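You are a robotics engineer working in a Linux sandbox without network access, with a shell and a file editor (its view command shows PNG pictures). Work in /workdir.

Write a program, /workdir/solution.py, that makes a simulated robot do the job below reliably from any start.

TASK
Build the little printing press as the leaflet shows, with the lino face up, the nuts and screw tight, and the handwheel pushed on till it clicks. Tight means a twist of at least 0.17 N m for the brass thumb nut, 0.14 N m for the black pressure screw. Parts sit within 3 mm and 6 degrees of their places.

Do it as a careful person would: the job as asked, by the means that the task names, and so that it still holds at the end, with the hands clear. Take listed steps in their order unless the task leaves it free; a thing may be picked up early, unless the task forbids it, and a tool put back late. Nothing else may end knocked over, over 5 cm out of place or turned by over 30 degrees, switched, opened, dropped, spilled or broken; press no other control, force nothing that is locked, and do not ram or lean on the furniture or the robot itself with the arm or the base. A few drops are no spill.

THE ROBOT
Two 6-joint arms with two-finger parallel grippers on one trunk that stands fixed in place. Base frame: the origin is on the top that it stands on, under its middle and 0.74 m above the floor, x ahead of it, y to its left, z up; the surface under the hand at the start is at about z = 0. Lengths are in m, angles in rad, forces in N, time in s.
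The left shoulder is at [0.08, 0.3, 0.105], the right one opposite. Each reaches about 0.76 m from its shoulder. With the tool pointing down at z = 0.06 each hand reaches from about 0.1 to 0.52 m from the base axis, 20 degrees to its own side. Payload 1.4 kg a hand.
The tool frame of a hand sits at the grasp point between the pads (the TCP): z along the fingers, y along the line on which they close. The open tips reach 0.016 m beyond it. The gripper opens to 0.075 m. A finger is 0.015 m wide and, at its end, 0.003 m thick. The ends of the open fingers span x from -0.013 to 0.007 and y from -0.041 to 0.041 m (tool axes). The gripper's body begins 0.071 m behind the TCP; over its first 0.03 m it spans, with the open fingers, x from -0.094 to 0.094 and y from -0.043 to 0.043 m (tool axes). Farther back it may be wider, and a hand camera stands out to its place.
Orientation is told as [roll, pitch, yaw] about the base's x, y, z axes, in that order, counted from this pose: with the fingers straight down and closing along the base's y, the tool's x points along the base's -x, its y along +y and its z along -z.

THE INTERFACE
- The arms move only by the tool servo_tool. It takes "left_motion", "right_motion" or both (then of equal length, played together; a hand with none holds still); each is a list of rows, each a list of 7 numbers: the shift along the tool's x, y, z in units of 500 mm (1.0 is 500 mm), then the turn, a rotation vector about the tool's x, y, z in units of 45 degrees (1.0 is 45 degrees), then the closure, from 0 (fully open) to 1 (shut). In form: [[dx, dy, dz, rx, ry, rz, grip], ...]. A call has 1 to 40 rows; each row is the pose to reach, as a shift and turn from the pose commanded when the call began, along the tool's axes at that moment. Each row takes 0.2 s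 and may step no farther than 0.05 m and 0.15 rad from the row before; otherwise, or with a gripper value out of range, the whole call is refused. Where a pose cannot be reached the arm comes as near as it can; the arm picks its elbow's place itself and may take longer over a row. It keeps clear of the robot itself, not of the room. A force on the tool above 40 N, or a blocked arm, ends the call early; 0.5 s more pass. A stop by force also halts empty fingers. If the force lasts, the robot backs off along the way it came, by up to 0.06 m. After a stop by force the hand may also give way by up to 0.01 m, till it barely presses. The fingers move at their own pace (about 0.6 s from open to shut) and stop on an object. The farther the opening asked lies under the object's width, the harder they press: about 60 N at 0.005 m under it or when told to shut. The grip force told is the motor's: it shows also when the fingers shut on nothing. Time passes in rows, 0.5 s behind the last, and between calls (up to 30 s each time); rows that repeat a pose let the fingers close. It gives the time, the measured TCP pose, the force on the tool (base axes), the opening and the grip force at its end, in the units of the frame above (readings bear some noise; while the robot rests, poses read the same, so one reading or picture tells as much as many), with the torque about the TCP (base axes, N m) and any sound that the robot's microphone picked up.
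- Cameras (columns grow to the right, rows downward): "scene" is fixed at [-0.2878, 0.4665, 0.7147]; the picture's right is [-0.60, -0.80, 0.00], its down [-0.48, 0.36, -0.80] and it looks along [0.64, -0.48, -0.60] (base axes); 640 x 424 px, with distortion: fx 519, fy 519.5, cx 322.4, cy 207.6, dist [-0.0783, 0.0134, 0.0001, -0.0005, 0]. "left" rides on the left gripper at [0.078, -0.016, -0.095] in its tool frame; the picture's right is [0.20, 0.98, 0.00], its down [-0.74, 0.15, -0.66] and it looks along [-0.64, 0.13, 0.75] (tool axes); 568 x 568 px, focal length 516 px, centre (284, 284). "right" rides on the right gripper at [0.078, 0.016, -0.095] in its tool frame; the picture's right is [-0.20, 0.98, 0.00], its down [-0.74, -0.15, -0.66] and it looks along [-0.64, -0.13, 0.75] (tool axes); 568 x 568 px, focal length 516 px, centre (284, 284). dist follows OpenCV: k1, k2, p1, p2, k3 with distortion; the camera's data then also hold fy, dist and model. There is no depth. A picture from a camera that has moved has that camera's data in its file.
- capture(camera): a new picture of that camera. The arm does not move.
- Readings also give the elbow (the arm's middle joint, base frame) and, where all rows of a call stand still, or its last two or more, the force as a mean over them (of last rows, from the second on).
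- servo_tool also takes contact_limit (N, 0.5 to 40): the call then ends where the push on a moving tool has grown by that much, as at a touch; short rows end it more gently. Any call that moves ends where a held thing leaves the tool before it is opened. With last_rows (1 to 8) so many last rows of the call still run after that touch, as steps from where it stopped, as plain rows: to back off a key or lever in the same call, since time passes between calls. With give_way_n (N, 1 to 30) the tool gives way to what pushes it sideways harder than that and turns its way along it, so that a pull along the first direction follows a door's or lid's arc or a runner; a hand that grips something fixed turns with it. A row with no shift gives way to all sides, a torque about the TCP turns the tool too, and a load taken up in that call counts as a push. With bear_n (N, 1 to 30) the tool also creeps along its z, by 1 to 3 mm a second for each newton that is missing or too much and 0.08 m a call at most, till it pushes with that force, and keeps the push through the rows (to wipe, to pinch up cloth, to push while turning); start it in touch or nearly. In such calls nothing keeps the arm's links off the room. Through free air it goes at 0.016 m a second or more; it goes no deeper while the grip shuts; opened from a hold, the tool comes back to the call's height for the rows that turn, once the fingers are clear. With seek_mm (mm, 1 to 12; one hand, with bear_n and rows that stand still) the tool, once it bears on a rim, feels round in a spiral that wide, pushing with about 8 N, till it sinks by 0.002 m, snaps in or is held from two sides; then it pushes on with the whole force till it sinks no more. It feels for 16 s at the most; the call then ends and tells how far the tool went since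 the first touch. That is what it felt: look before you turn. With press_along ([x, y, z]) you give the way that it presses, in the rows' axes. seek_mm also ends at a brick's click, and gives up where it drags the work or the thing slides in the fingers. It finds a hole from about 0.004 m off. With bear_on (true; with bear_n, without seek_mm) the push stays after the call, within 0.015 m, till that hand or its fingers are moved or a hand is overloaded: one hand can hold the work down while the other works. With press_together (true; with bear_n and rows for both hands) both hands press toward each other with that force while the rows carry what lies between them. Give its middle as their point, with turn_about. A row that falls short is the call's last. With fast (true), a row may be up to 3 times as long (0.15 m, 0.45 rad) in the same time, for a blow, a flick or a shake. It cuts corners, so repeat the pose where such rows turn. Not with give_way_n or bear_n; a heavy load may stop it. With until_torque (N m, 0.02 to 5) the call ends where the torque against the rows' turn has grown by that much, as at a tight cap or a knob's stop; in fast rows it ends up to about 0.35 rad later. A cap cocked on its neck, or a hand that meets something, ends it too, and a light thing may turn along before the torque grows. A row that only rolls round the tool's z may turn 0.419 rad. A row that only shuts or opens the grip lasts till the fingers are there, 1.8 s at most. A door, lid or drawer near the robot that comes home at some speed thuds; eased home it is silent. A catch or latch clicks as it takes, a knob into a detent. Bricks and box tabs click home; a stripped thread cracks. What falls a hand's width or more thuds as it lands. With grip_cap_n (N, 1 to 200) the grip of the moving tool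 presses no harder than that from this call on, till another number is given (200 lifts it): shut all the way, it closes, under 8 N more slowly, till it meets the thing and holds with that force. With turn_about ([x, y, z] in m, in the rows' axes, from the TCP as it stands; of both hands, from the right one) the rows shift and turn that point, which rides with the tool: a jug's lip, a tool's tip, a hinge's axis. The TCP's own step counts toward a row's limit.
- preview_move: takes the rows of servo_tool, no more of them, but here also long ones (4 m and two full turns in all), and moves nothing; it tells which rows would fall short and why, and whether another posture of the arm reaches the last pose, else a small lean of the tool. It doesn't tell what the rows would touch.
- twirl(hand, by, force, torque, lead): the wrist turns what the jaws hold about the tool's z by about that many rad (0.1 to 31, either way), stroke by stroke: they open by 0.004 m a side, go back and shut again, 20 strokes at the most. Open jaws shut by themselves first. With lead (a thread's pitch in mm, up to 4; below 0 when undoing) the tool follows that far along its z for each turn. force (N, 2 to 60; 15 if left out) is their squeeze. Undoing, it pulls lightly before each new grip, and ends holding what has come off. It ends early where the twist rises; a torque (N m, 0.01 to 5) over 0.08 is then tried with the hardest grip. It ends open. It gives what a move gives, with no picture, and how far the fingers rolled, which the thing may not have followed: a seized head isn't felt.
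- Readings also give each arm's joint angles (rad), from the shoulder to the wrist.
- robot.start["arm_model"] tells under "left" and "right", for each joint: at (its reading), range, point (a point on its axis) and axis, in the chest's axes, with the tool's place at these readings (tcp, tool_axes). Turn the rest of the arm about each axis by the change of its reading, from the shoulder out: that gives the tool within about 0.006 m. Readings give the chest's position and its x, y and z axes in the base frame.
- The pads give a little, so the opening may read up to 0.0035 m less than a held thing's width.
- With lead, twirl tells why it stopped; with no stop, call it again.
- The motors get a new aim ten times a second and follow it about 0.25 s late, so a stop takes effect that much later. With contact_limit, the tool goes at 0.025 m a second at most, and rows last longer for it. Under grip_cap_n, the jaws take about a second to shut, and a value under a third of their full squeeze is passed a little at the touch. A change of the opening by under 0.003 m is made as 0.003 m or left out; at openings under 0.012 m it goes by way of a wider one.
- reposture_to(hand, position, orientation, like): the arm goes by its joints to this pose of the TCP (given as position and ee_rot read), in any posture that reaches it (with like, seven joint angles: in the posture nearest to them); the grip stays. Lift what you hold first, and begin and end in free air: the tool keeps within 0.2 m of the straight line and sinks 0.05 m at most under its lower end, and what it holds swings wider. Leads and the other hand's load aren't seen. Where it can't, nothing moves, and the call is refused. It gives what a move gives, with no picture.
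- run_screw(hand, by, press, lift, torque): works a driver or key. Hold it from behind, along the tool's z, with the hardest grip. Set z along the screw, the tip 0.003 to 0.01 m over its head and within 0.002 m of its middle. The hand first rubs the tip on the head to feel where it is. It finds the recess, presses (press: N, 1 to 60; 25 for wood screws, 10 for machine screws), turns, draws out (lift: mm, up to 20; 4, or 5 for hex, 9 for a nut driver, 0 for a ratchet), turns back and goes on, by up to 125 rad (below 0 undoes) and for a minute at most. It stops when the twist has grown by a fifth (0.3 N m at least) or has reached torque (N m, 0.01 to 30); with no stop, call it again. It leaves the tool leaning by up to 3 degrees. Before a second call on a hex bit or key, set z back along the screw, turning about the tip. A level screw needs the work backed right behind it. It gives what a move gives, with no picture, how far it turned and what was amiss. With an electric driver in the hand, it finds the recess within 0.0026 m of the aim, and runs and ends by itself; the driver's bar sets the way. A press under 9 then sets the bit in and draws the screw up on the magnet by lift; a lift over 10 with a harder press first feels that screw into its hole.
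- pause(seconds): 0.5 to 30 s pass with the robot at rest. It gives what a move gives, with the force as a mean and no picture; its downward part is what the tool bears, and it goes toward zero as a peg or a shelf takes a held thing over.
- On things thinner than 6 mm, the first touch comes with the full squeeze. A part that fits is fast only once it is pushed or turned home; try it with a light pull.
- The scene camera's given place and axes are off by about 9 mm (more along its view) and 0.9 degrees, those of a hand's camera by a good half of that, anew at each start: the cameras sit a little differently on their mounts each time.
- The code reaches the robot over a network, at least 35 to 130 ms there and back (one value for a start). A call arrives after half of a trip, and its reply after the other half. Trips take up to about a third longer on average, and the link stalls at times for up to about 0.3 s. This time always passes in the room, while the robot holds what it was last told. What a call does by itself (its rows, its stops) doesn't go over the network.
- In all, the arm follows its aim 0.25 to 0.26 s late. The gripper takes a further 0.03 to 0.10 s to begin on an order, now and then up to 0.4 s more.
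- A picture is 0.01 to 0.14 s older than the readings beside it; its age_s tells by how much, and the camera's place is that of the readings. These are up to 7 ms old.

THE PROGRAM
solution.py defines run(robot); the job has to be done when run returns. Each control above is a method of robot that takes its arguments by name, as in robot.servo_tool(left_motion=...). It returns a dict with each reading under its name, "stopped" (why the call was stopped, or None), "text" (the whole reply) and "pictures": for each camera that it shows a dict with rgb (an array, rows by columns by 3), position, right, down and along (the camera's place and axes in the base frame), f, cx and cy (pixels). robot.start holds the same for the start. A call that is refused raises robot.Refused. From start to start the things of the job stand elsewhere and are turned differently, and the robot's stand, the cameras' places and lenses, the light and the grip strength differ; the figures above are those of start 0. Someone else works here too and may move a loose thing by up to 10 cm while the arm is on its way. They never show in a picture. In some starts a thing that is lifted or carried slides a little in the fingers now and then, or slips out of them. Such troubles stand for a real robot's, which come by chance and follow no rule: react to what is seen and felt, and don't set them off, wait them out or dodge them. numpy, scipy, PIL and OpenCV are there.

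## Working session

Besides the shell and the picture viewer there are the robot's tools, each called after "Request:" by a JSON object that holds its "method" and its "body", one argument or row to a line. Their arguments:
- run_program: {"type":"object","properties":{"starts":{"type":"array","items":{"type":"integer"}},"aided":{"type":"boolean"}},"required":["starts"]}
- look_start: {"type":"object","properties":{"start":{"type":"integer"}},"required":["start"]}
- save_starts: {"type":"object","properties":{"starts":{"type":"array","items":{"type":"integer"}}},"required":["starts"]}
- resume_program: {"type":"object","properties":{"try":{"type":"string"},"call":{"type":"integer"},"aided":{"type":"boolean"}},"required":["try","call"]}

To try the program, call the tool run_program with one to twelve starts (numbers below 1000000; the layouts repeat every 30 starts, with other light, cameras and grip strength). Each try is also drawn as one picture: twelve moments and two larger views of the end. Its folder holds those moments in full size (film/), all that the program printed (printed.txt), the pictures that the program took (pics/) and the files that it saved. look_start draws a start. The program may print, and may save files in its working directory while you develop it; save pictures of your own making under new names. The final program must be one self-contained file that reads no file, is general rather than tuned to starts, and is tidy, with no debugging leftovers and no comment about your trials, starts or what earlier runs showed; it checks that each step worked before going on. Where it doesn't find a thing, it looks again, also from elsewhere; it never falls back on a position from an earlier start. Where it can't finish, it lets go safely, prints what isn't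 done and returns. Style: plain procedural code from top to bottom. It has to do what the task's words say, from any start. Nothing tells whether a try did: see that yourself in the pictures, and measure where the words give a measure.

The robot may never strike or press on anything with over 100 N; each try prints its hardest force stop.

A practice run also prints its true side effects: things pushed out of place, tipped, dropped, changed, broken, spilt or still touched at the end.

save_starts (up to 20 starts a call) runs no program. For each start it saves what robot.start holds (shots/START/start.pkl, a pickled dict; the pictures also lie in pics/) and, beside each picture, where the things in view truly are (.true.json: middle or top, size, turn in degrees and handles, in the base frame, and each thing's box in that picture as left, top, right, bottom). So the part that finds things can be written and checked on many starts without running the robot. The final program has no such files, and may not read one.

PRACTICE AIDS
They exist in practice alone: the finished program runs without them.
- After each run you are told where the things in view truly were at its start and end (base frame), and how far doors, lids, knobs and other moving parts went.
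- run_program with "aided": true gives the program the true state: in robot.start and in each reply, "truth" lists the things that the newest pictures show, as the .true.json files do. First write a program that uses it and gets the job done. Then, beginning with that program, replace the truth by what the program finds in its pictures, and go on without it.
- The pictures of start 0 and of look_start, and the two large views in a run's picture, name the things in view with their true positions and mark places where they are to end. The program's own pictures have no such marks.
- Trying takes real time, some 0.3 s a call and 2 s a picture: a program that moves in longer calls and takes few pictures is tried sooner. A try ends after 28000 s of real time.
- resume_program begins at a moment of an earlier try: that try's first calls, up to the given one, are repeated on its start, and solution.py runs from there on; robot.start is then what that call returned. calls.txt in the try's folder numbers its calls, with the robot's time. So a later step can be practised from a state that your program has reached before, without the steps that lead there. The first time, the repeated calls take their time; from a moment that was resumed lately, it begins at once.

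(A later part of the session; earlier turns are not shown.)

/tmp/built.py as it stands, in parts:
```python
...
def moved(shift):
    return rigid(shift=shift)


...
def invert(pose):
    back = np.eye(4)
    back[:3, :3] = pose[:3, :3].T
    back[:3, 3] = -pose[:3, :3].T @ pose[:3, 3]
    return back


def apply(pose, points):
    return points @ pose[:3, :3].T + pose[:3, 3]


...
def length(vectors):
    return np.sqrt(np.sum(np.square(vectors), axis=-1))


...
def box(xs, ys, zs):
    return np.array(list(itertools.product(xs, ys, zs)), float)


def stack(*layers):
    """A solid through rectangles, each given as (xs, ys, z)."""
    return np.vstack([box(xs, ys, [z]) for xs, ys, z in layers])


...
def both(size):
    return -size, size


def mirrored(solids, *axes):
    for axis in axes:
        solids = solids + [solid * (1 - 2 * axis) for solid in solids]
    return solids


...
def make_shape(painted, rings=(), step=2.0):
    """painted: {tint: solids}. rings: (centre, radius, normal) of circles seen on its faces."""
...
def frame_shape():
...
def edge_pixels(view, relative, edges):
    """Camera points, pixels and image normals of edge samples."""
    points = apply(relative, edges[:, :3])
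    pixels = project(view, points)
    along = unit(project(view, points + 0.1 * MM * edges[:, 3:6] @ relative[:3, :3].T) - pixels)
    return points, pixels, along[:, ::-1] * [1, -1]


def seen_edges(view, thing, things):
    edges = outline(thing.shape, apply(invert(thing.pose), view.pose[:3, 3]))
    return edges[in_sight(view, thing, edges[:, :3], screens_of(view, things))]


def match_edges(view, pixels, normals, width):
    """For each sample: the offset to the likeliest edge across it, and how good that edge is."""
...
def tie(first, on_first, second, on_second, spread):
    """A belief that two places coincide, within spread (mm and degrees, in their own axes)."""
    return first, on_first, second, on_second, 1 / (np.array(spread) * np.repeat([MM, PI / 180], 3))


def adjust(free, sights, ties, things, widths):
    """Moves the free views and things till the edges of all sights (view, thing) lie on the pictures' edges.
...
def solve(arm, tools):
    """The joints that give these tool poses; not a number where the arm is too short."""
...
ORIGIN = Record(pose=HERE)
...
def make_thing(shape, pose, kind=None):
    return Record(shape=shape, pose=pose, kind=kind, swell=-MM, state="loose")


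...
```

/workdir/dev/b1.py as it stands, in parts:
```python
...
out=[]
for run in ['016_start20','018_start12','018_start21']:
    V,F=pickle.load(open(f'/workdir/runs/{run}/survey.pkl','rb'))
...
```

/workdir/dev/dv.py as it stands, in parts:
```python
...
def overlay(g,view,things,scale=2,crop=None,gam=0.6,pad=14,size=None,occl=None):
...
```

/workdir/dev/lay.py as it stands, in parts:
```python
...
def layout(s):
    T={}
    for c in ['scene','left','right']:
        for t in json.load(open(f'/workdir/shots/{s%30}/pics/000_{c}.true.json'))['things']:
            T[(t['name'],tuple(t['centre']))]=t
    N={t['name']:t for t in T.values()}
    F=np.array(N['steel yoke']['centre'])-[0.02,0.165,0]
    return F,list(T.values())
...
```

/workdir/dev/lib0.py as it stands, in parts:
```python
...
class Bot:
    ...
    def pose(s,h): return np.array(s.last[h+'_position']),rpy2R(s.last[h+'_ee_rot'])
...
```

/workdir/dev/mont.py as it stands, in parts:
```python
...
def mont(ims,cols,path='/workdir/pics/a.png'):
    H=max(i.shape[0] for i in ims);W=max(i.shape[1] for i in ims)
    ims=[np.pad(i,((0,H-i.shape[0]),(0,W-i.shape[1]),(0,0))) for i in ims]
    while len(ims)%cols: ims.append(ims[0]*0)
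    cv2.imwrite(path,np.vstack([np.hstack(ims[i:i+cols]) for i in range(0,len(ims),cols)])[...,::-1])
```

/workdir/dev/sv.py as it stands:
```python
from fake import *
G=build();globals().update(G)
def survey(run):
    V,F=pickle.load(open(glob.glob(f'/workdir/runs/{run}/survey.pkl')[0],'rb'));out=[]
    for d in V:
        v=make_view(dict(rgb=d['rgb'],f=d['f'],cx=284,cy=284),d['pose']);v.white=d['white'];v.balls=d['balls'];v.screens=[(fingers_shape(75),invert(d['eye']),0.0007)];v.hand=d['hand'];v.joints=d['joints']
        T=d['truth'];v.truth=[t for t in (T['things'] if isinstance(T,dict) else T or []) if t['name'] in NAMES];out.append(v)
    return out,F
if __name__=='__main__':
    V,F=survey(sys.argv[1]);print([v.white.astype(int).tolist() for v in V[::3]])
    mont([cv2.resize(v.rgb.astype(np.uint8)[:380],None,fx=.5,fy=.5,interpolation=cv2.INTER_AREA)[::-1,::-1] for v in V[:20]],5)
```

View /workdir/pics/a.png

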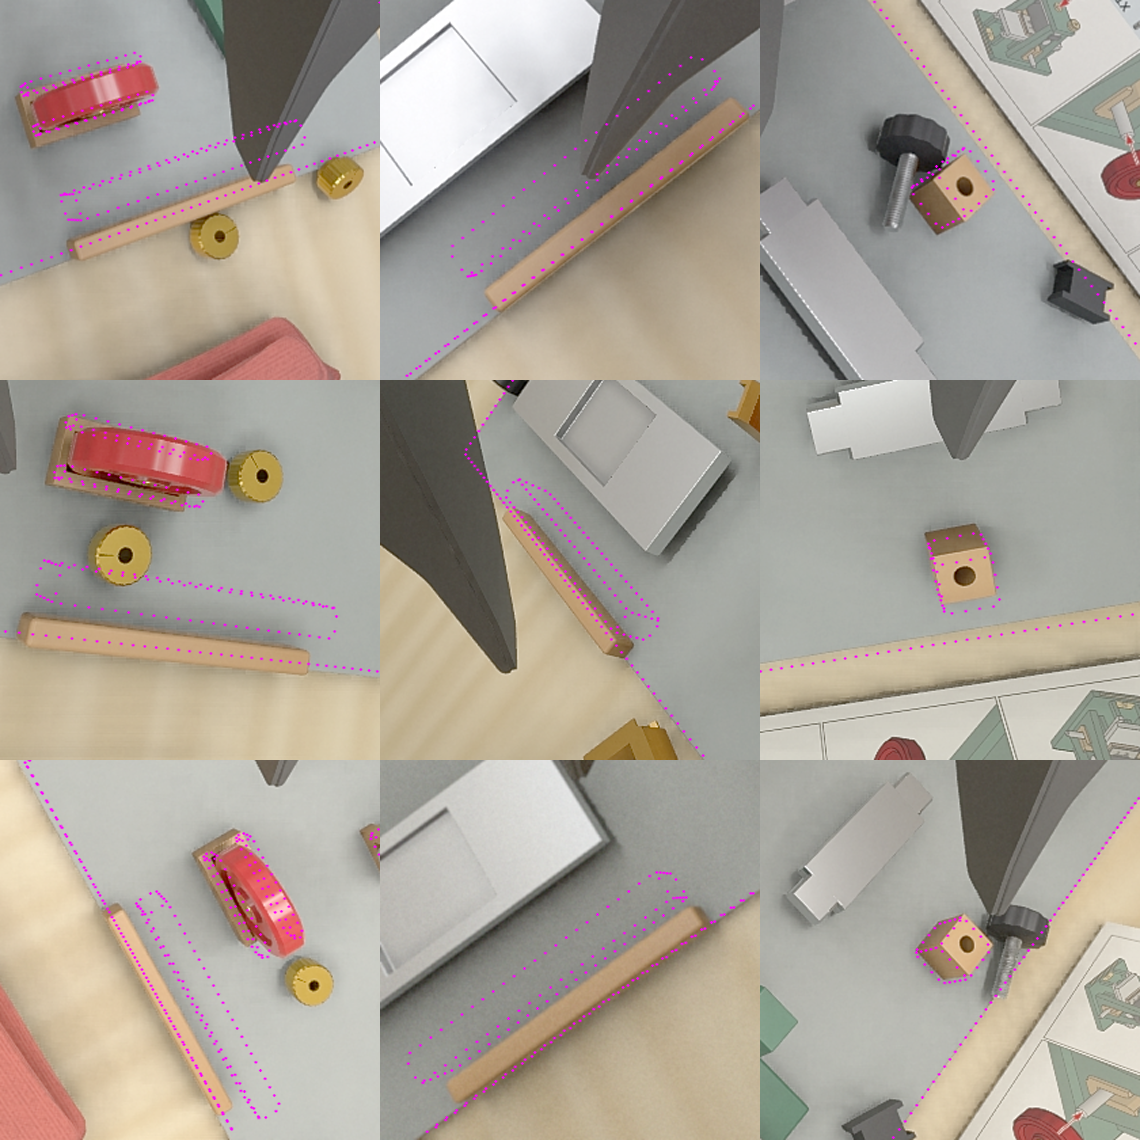

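```bash
cd /workdir/dev; cat pm.py | cut -c1-260; cat p2.py | cut -c1-260; python - <<'E'
from lay import layout
F,T=layout(2)
for t in T:
    if t['name'].startswith('press') : print(t)
E
```

```text
# parametric part models for dimension fitting
import sys; sys.path.insert(0,'/workdir/src')
from a_geometry import *
def G(p): return Record(**p)
PAR={}
PAR['bearing']=dict(xo=14,yo=9,h=36,xc=10.4,yi=6.4,zf=4,zl=7,yl=8,xb=8.5,yb=8.9,zc=3,xg=5.3,zg=9.5,xm=8.5,zm=31.5)
def bearing(p):
    g=G(p)
    return {'bronze':[stack((both(g.xb),both(g.yb),0),(both(g.xc),both(g.yo),g.zc),(both(g.xc),both(g.yo),g.zg))]
      +mirrored([stack(((g.xg,g.xc),both(g.yo),g.zg),((g.xg,g.xc),both(g.yo),g.zm),((g.xm,g.xc),both(g.yo),g.h))],X)
      +mirrored([stack(((g.xc,g.xo),(g.yl,g.yo),g.zf),((g.xc,g.xo),(g.yi,g.yo),g.zl),((g.xc,g.xo),(g.yi,g.yo),g.h))],X,Y)},()
PAR['block']=dict(xo=14,yo=9,h=16,xc=10.4,yi=6.4,zf=4,zl=7,yl=8,xb=8.5,yb=4.5,zc=2.5)
def block(p):
    g=G(p)
    return {'black':[stack((both(g.xb),both(g.yb),0),(both(g.xc),both(g.yi),g.zc),(both(g.xc),both(g.yi),g.h))]
      +mirrored([stack((both(g.xo),(g.yl,g.yo),g.zf),(both(g.xo),(g.yi,g.yo),g.zl),(both(g.xo),(g.yi,g.yo),g.h))],Y)},()
PAR['steel']=dict(r=14,l=31,rc=12.5,lc=1.5,rs=5,a=47,b=81,bc=2,rb=3.8)
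def steel(p):
    g=G(p)
    return {'steel':[lathe([(g.rc,-g.l),(g.r,-g.l+g.lc),(g.r,g.l-g.lc),(g.rc,g.l)],Y),lathe([(g.rb,-g.b),(g.rs,-g.b+g.bc),(g.rs,g.a)],Y,sides=20)]},()
PAR['rubber']=dict(r=14,l=34,rs=10,a=47)
def rubber(p):
    g=G(p)
    return {'black':[lathe([(g.r,-g.l),(g.r,g.l)],Y)],'steel':[lathe([(g.rs,-g.a),(g.rs,g.a)],Y)]},()
PAR['bed']=dict(x=75,y=29,h=10,px=28,py=23,f=6)
def bed(p):
    g=G(p)
    return {'steel':[box(both(g.x),both(g.y),(0,g.f))]+mirrored([box((g.px,g.x),both(g.y),(g.f,g.h))],X)+mirrored([box(both(g.px),(g.py,g.y),(g.f,g.h))],Y)},()
PAR['lino']=dict(x=27,y=22,h=13,w=10.5)
def lino(p):
    g=G(p)
    return {'wood':[box(both(g.x),both(g.y),(0,g.w))],'print':[box(both(g.x),both(g.y),(g.w,g.h))]},()
PAR['yoke']=dict(x=14,y=34,h=10,tx=10.2,ty=47,tb=8.5,zb=2.5)
def yoke(p):
    g=G(p)
    return {'steel':[box(both(g.x),both(g.y),(0,g.h))]+mirrored([stack((both(g.tb),(g.y,g.ty),0),(both(g.tx),(g.y,g.ty),g.zb),(both(g.tx),(g.y,g.ty),g.h))],Y)},()
PAR['bridge']=dict(x=26,y=53,h=10,rb=8.5,hb=14,ri=4,hx=18.7,hy=41.6,rh=3.5)
def bridge(p):
    g=G(p)
    return {'green':[box(both(g.x),both(g.y),(0,g.h))],'brass':[lathe([(g.rb,g.h),(g.rb,g.hb)],sides=24)]},[((0,0,g.hb),g.ri,Z),((-g.hx,g.hy,g.h),g.rh,Z),((g.hx,-g.hy,g.h),g.rh,Z)]
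PAR['nut']=dict(r=11,h=14,rt=9.8,zt=12.8,ri=3,rb=10,zb=1)
def nut(p):
    g=G(p)
    return {'brass':[lathe([(g.rb,0),(g.r,g.zb),(g.r,g.zt),(g.rt,g.h)])]},[((0,0,g.h),g.ri,Z)]
PAR['screw']=dict(r=14.6,h=48,z=36,zt=46,rt=12.5,rs=4,rc=2.7,zc=1.5)
def screw(p):
    g=G(p)
    return {'black':[lathe([(g.r,g.z),(g.r,g.zt),(g.rt,g.h)])],'steel':[lathe([(g.rc,0),(g.rs,g.zc),(g.rs,g.z)],sides=20)]},()
PAR['wheel']=dict(r=28,t=14,rc=26,c=2,ri=5.5,r1=20,r2=10,r3=5)
def wheel(p):
    g=G(p)
    return {'red':[lathe([(g.rc,0),(g.r,-g.c),(g.r,g.c-g.t),(g.rc,-g.t)],Y,sides=40)]},[((0,0,0),g.ri,Y),((0,-g.t,0),g.r1,-Y),((0,-g.t,0),g.r2,-Y),((0,-g.t,0),g.r3,-Y)]
PAR['frame']=dict(bx=85,by=56,bz=10.4,xi=10.5,xt=26,xf=41.9,yi=35,yo=47,zt=121,sx=18.5,sy=41,sr=2.9,sz=145,ch=1,cz=2,st=2.2,sc=1,
  ry0=18,ry1=26,rx0=17,rx1=82.3,rz0=42,rz1=49,lx0=20.3,lx1=30,lx2=69.6,lx3=79,ly0=18.8,ly1=25.4,gy=29.6,gx0=15,gx1=26,gz0=43.3,gz1=57.6,gz2=61.2,gy2=33,fz=20.4)
def frame(p):
    g=G(p)
    post=stack(((g.xi,g.xf),(g.yi,g.yo),g.bz),((g.xi+g.ch,g.xt),(g.yi,g.yo),g.zt));post=np.vstack([post,box([g.xi],(g.yi,g.yo),[g.zt-g.cz])])
    green=[box(both(g.bx),both(g.by),(0,g.bz))]+mirrored([box(both(g.xi),(g.yi,g.yo),(g.bz,g.fz))],Y)+mirrored([post,box((g.lx0,g.lx1),(g.ly0,g.ly1),(g.bz,g.rz0)),box((g.lx2,g.lx3),(g.ly0,g.ly1),(g.bz,g.rz0))],X,Y)
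    steel=mirrored([box((g.rx0,g.rx1),(g.ry0,g.ry1),(g.rz0,g.rz1))],X,Y)+[lathe([(g.sr,g.zt),(g.sr,g.sz-g.sc),(g.st,g.sz)],origin=(-s*g.sx,s*g.sy,0),sides=16) for s in(1,-1)]
    brass=mirrored([stack(((g.gx0,g.gx1),(g.gy,g.yi),g.gz0),((g.gx0,g.gx1),(g.gy,g.yi),g.gz1),((g.gx0,g.gx1),(g.gy2,g.yi),g.gz2))],X,Y)
    return {'green':green,'steel':steel,'bronze':brass},()
PAR['nut']=dict(r=10.8,h=14,zb=2,ri=2.8,rb=7)
def nut(p):
    g=G(p)
    return {'brass':[lathe([(g.r,g.zb),(g.r,g.h)]),lathe([(g.rb,0),(g.rb,g.zb)],sides=20)]},[((0,0,g.h),g.ri,Z)]
from dv import *
import pm
from scipy.spatial import cKDTree
g=build('a','c');globals().update(g)
D={r:load(r) for r in(7,10,12)}
def dimfit(k,free,V,widths=(3,3,2,2,1.5,1.5,1,1,1)):
    par=pm.PAR[k];mk=lambda p:make_shape(*getattr(pm,k)(p),step=1.2)
    for width in widths:
        sh=mk(par);alt=[mk({**par,f:par[f]+0.02}) for f in free];tr=[cKDTree(np.c_[a.edges[:,:3],(a.edges[:,6:9]+a.edges[:,9:12])*0.002]) for a in alt]
        n=len(V);Js=[];ds=[];ws=[]
        for vi,(view,th) in enumerate(V):
            th.shape=sh;e=seen_edges(view,th,[]);rel=invert(view.pose)@th.pose;P,px,nr=edge_pixels(view,rel,e);d,w=match_edges(view,px,nr,width)
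            own=(np.c_[nr,-(nr*P[:,:2]).sum(1)/P[:,2]]*view.f/P[:,2:])@rel[:3,:3];Jm=np.zeros((len(e),6*n+len(free)));Jm[:,6*vi:6*vi+6]=np.c_[own,np.cross(e[:,:3],own)]
            for j,(a,t) in enumerate(zip(alt,tr)):
                dp=a.edges[t.query(np.c_[e[:,:3],(e[:,6:9]+e[:,9:12])*0.002])[1],:3]-e[:,:3];dp-=(dp*e[:,3:6]).sum(1)[:,None]*e[:,3:6];dp[length(dp)>1e-4]=0
                Jm[:,6*n+j]=(own*dp).sum(1)/0.02
            Js.append(Jm);ds.append(d);ws.append(w)
        Jm,d,w=np.vstack(Js),np.concatenate(ds),np.concatenate(ws);x=np.zeros(Jm.shape[1])
        for _ in range(4):
            ww=w/(1+((d-Jm@x)/(0.5*width))**2);H=(Jm.T*ww)@Jm+np.diag(([1e4]*3+[100]*3)*n+[3.0]*len(free));x=np.linalg.solve(H,(Jm.T*ww)@d)
        for vi,(v,th) in enumerate(V): th.pose=th.pose@untwist(x[6*vi:6*vi+6])
        for f,dx in zip(free,x[6*n:]): par[f]+=dx
    sd=np.sqrt(np.diag(np.linalg.inv(H)))[6*n:]
    print(k,len(V),'score %.2f rms %.2f'%(w.mean(),np.sqrt((w*d*d).sum()/w.sum())),' '.join('%s=%.2f(%.2f)'%(f,par[f],s) for f,s in zip(free,sd)))
    for v,th in V: th.shape=mk(par)
def views(k,thr):
    V=[]
    for run,i,sc,P in pickle.load(open('seed.pkl','rb'))[k]:
        if sc<thr: continue
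        p=D[run]['shots'][i]['pic'];V.append((make_view(p,from_axes(p['right'],p['down'],p['along'],p['position'])),Record(pose=P,swell=0)))
    return V
if __name__=='__main__':
  ims=[]
  for k,fix,thr in(('bearing','h xo',.65),('block','xo',.7),('rubber','a',.6),('bed','x',.65),('lino','x',.68),('yoke','ty',.65),('bridge','y',.7),('nut','r rb zb',.6),('screw','h',.55),('wheel','r',.6),('steel','r b',.4)):
    V=views(k,thr)
    if not V: continue
    dimfit(k,[f for f in pm.PAR[k] if f not in fix.split()],V)
    V.sort(key=lambda v:length(v[0].pose[:3,3]-v[1].pose[:3,3]))
    ims+=[overlay(g,v,[t],size=380) for v,t in V[:2]]
  mont(ims,5)
{'name': 'press bed', 'centre': [0.39, 0.27, 0.021], 'size': [0.058, 0.15, 0.01], 'yaw': -90.0, 'tilt': 0, 'foot_top_z': [0.016, 0.026]}
{'name': 'press frame', 'centre': [0.38, -0.03, 0.079], 'size': [0.112, 0.17, 0.146], 'yaw': -90.0, 'tilt': 0, 'foot_top_z': [0.006, 0.152]}
{'name': 'press parts board', 'centre': [0.36, -0.03, 0.015], 'size': [0.76, 0.3, 0.03], 'yaw': -90.0, 'tilt': 0, 'foot_top_z': [0.0, 0.03], 'box': [0, 0, 568, 334]}
```

```bash
cd /workdir/dev; export OMP_NUM_THREADS=1 OPENBLAS_NUM_THREADS=1; cat > b2.py <<'E'
from sv import *
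from scipy.spatial import cKDTree
par=dict(x0=-170,x1=130,y=380,b0=372,b1=379.9,bx0=-80,bx1=40,bz=18,hx0=80,hx1=102,hy0=154,hy1=176,hz=23,rx0=52,rx1=91,ry=-167,ry2=-224,rw=4,rz=10,
 cx=-30,ch=17,cy=-153.5,cy2=-236.5,cw=4,cz=9,ct=22,cs=6,dx=-120,dh=12,dy=-152.5,dy2=-233.5,dz=9,dt=22,ds=6,wx0=-83,wx1=-25,wa=-300,wb=-304.5,wc=-319.5,wd=-324,wz=13,we=-88,wez=13)
def mk(p):
    g=Record(**p)
    rests = mirrored([box((g.bx0, g.bx1), (g.b0, g.b1), (0, g.bz))], Y) + [box((g.hx0,g.hx1), (g.hy0,g.hy1), (0, g.hz))]
    rests += [box((g.rx0,g.rx1), (y-g.rw,y+g.rw), (0, g.rz)) for y in (g.ry,g.ry2)]
    for x, half, ys,z,t,s in ((g.cx,g.ch,(g.cy,g.cy2),g.cz,g.ct,g.cs), (g.dx,g.dh,(g.dy,g.dy2),g.dz,g.dt,g.ds)):
        for y in ys:
            rests += [box((x-half,x+half), (y - g.cw, y + g.cw), (0, z))]
            rests += [box((x + side * half, x + side * (half - s)), (y - g.cw, y + g.cw), (z, t)) for side in (-1, 1)]
    rests += [box((g.wx0,g.wx1), ys, (0, g.wz)) for ys in ((g.wa,g.wb), (g.wc,g.wd))]+[box((g.we,g.wx0),(g.wa,g.wd),(0,g.wez))]
    return make_shape({"grey": [box((g.x0,g.x1), both(g.y), (-6, 0))], "wood": rests}, step=2)
V=[]
for run in ['016_start20','016_start3','018_start12','018_start21','018_start17','018_start28']:
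    vs,F=survey(run)
    for v in vs[:16]: V.append((v,make_thing(None,F),F))
FR=frame_shape()
free=[f for f in par if f not in('x0','x1','y')]
for width in (8,8,6,6,4,4,3,2,2,1.5,1):
    sh=mk(par);alt=[mk({**par,f:par[f]+0.02}) for f in free];tr=[cKDTree(np.c_[a.edges[:,:3],(a.edges[:,6:9]+a.edges[:,9:12])*0.002]) for a in alt]
    key=np.c_[sh.edges[:,:3],(sh.edges[:,6:9]+sh.edges[:,9:12])*0.002];DP=np.stack([a.edges[t.query(key)[1],:3]-sh.edges[:,:3] for a,t in zip(alt,tr)],1)
    DP-=(DP*sh.edges[:,None,3:6]).sum(2)[...,None]*sh.edges[:,None,3:6];DP[length(DP)>1e-4]=0;own_tree=cKDTree(sh.edges[:,:9])
    H=np.eye(len(free))*0.5;b=np.zeros(len(free));keep=[]
    for view,th,F in V:
        th.shape=sh;fr=make_thing(FR,th.pose)
        adjust([th],[(view,th)],[tie(ORIGIN,moved(view.pose[:3,3]),th,invert(F)@moved(view.pose[:3,3]),(3,3,3,.7,.7,.7))],[fr],(width,width))
        e=seen_edges(view,th,[fr]);e=e[length(apply(th.pose,e[:,:3])-view.pose[:3,3])<0.45]
        if len(e)<20: continue
        rel=invert(view.pose)@th.pose;P,px,nr=edge_pixels(view,rel,e);d,w=match_edges(view,px,nr,width);w=w/(1+(d/(0.6*width))**2)
        own=(np.c_[nr,-(nr*P[:,:2]).sum(1)/P[:,2]]*view.f/P[:,2:])@rel[:3,:3];A=np.c_[own,np.cross(e[:,:3],own)];B=(own[:,None]*DP[own_tree.query(e[:,:9])[1]]).sum(2)/0.02
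        AA=np.linalg.inv((A.T*w)@A+np.diag([1e6]*3+[3e4]*3));AB=(A.T*w)@B
        H+=(B.T*w)@B-AB.T@AA@AB;b+=(B.T*w)@d-AB.T@AA@((A.T*w)@d)
    x=np.linalg.solve(H,b)
    for f,dx in zip(free,x): par[f]+=dx*(1.5 if width>2 else 1)
print(' '.join('%s=%.1f'%(f,par[f]) for f in free))
out=[]
for pt in [(-0.02,-0.37,0.01),(-0.02,0.37,0.01),(0.09,0.165,0.01),(.07,-.195,0),(-.075,-.195,0.01),(-.054,-.312,.01)]:
    c=[]
    for v,th,F in V:
        p=apply(invert(v.pose)@th.pose,np.array(pt));u=p[:2]/p[2]*v.f+284
        if p[2]>0 and 110<u[0]<460 and 70<u[1]<300: c.append((p[2],v,th,u))
    for _,v,th,u in sorted(c,key=lambda e:e[0])[:2]:
        r=int(40/_*.6) if pt[0]<-.06 or abs(pt[1])>.35 else int(24/_);r=min(r,200);u=u.clip(r,568-r).astype(int);th.shape=mk(par);out.append(overlay(G,v,[th],crop=[u[0]-r,u[1]-r,u[0]+r,u[1]+r],size=330))
mont(out,4)
E
time python b2.py
```

```text
b0=371.1 b1=380.1 bx0=-79.5 bx1=39.9 bz=14.7 hx0=79.7 hx1=101.5 hy0=154.1 hy1=175.9 hz=23.3 rx0=48.6 rx1=92.4 ry=-166.9 ry2=-223.1 rw=3.9 rz=9.3 cx=-29.8 ch=15.9 cy=-154.0 cy2=-236.2 cw=3.9 cz=6.2 ct=20.4 cs=5.0 dx=-120.1 dh=10.8 dy=-153.0 dy2=-229.4 dz=10.2 dt=20.4 ds=5.4 wx0=-81.9 wx1=-28.0 wa=-299.5 wb=-305.1 wc=-313.0 wd=-325.3 wz=11.1 we=-81.9 wez=10.7
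real	0m32.480s
user	0m31.736s
sys	0m0.714s
```

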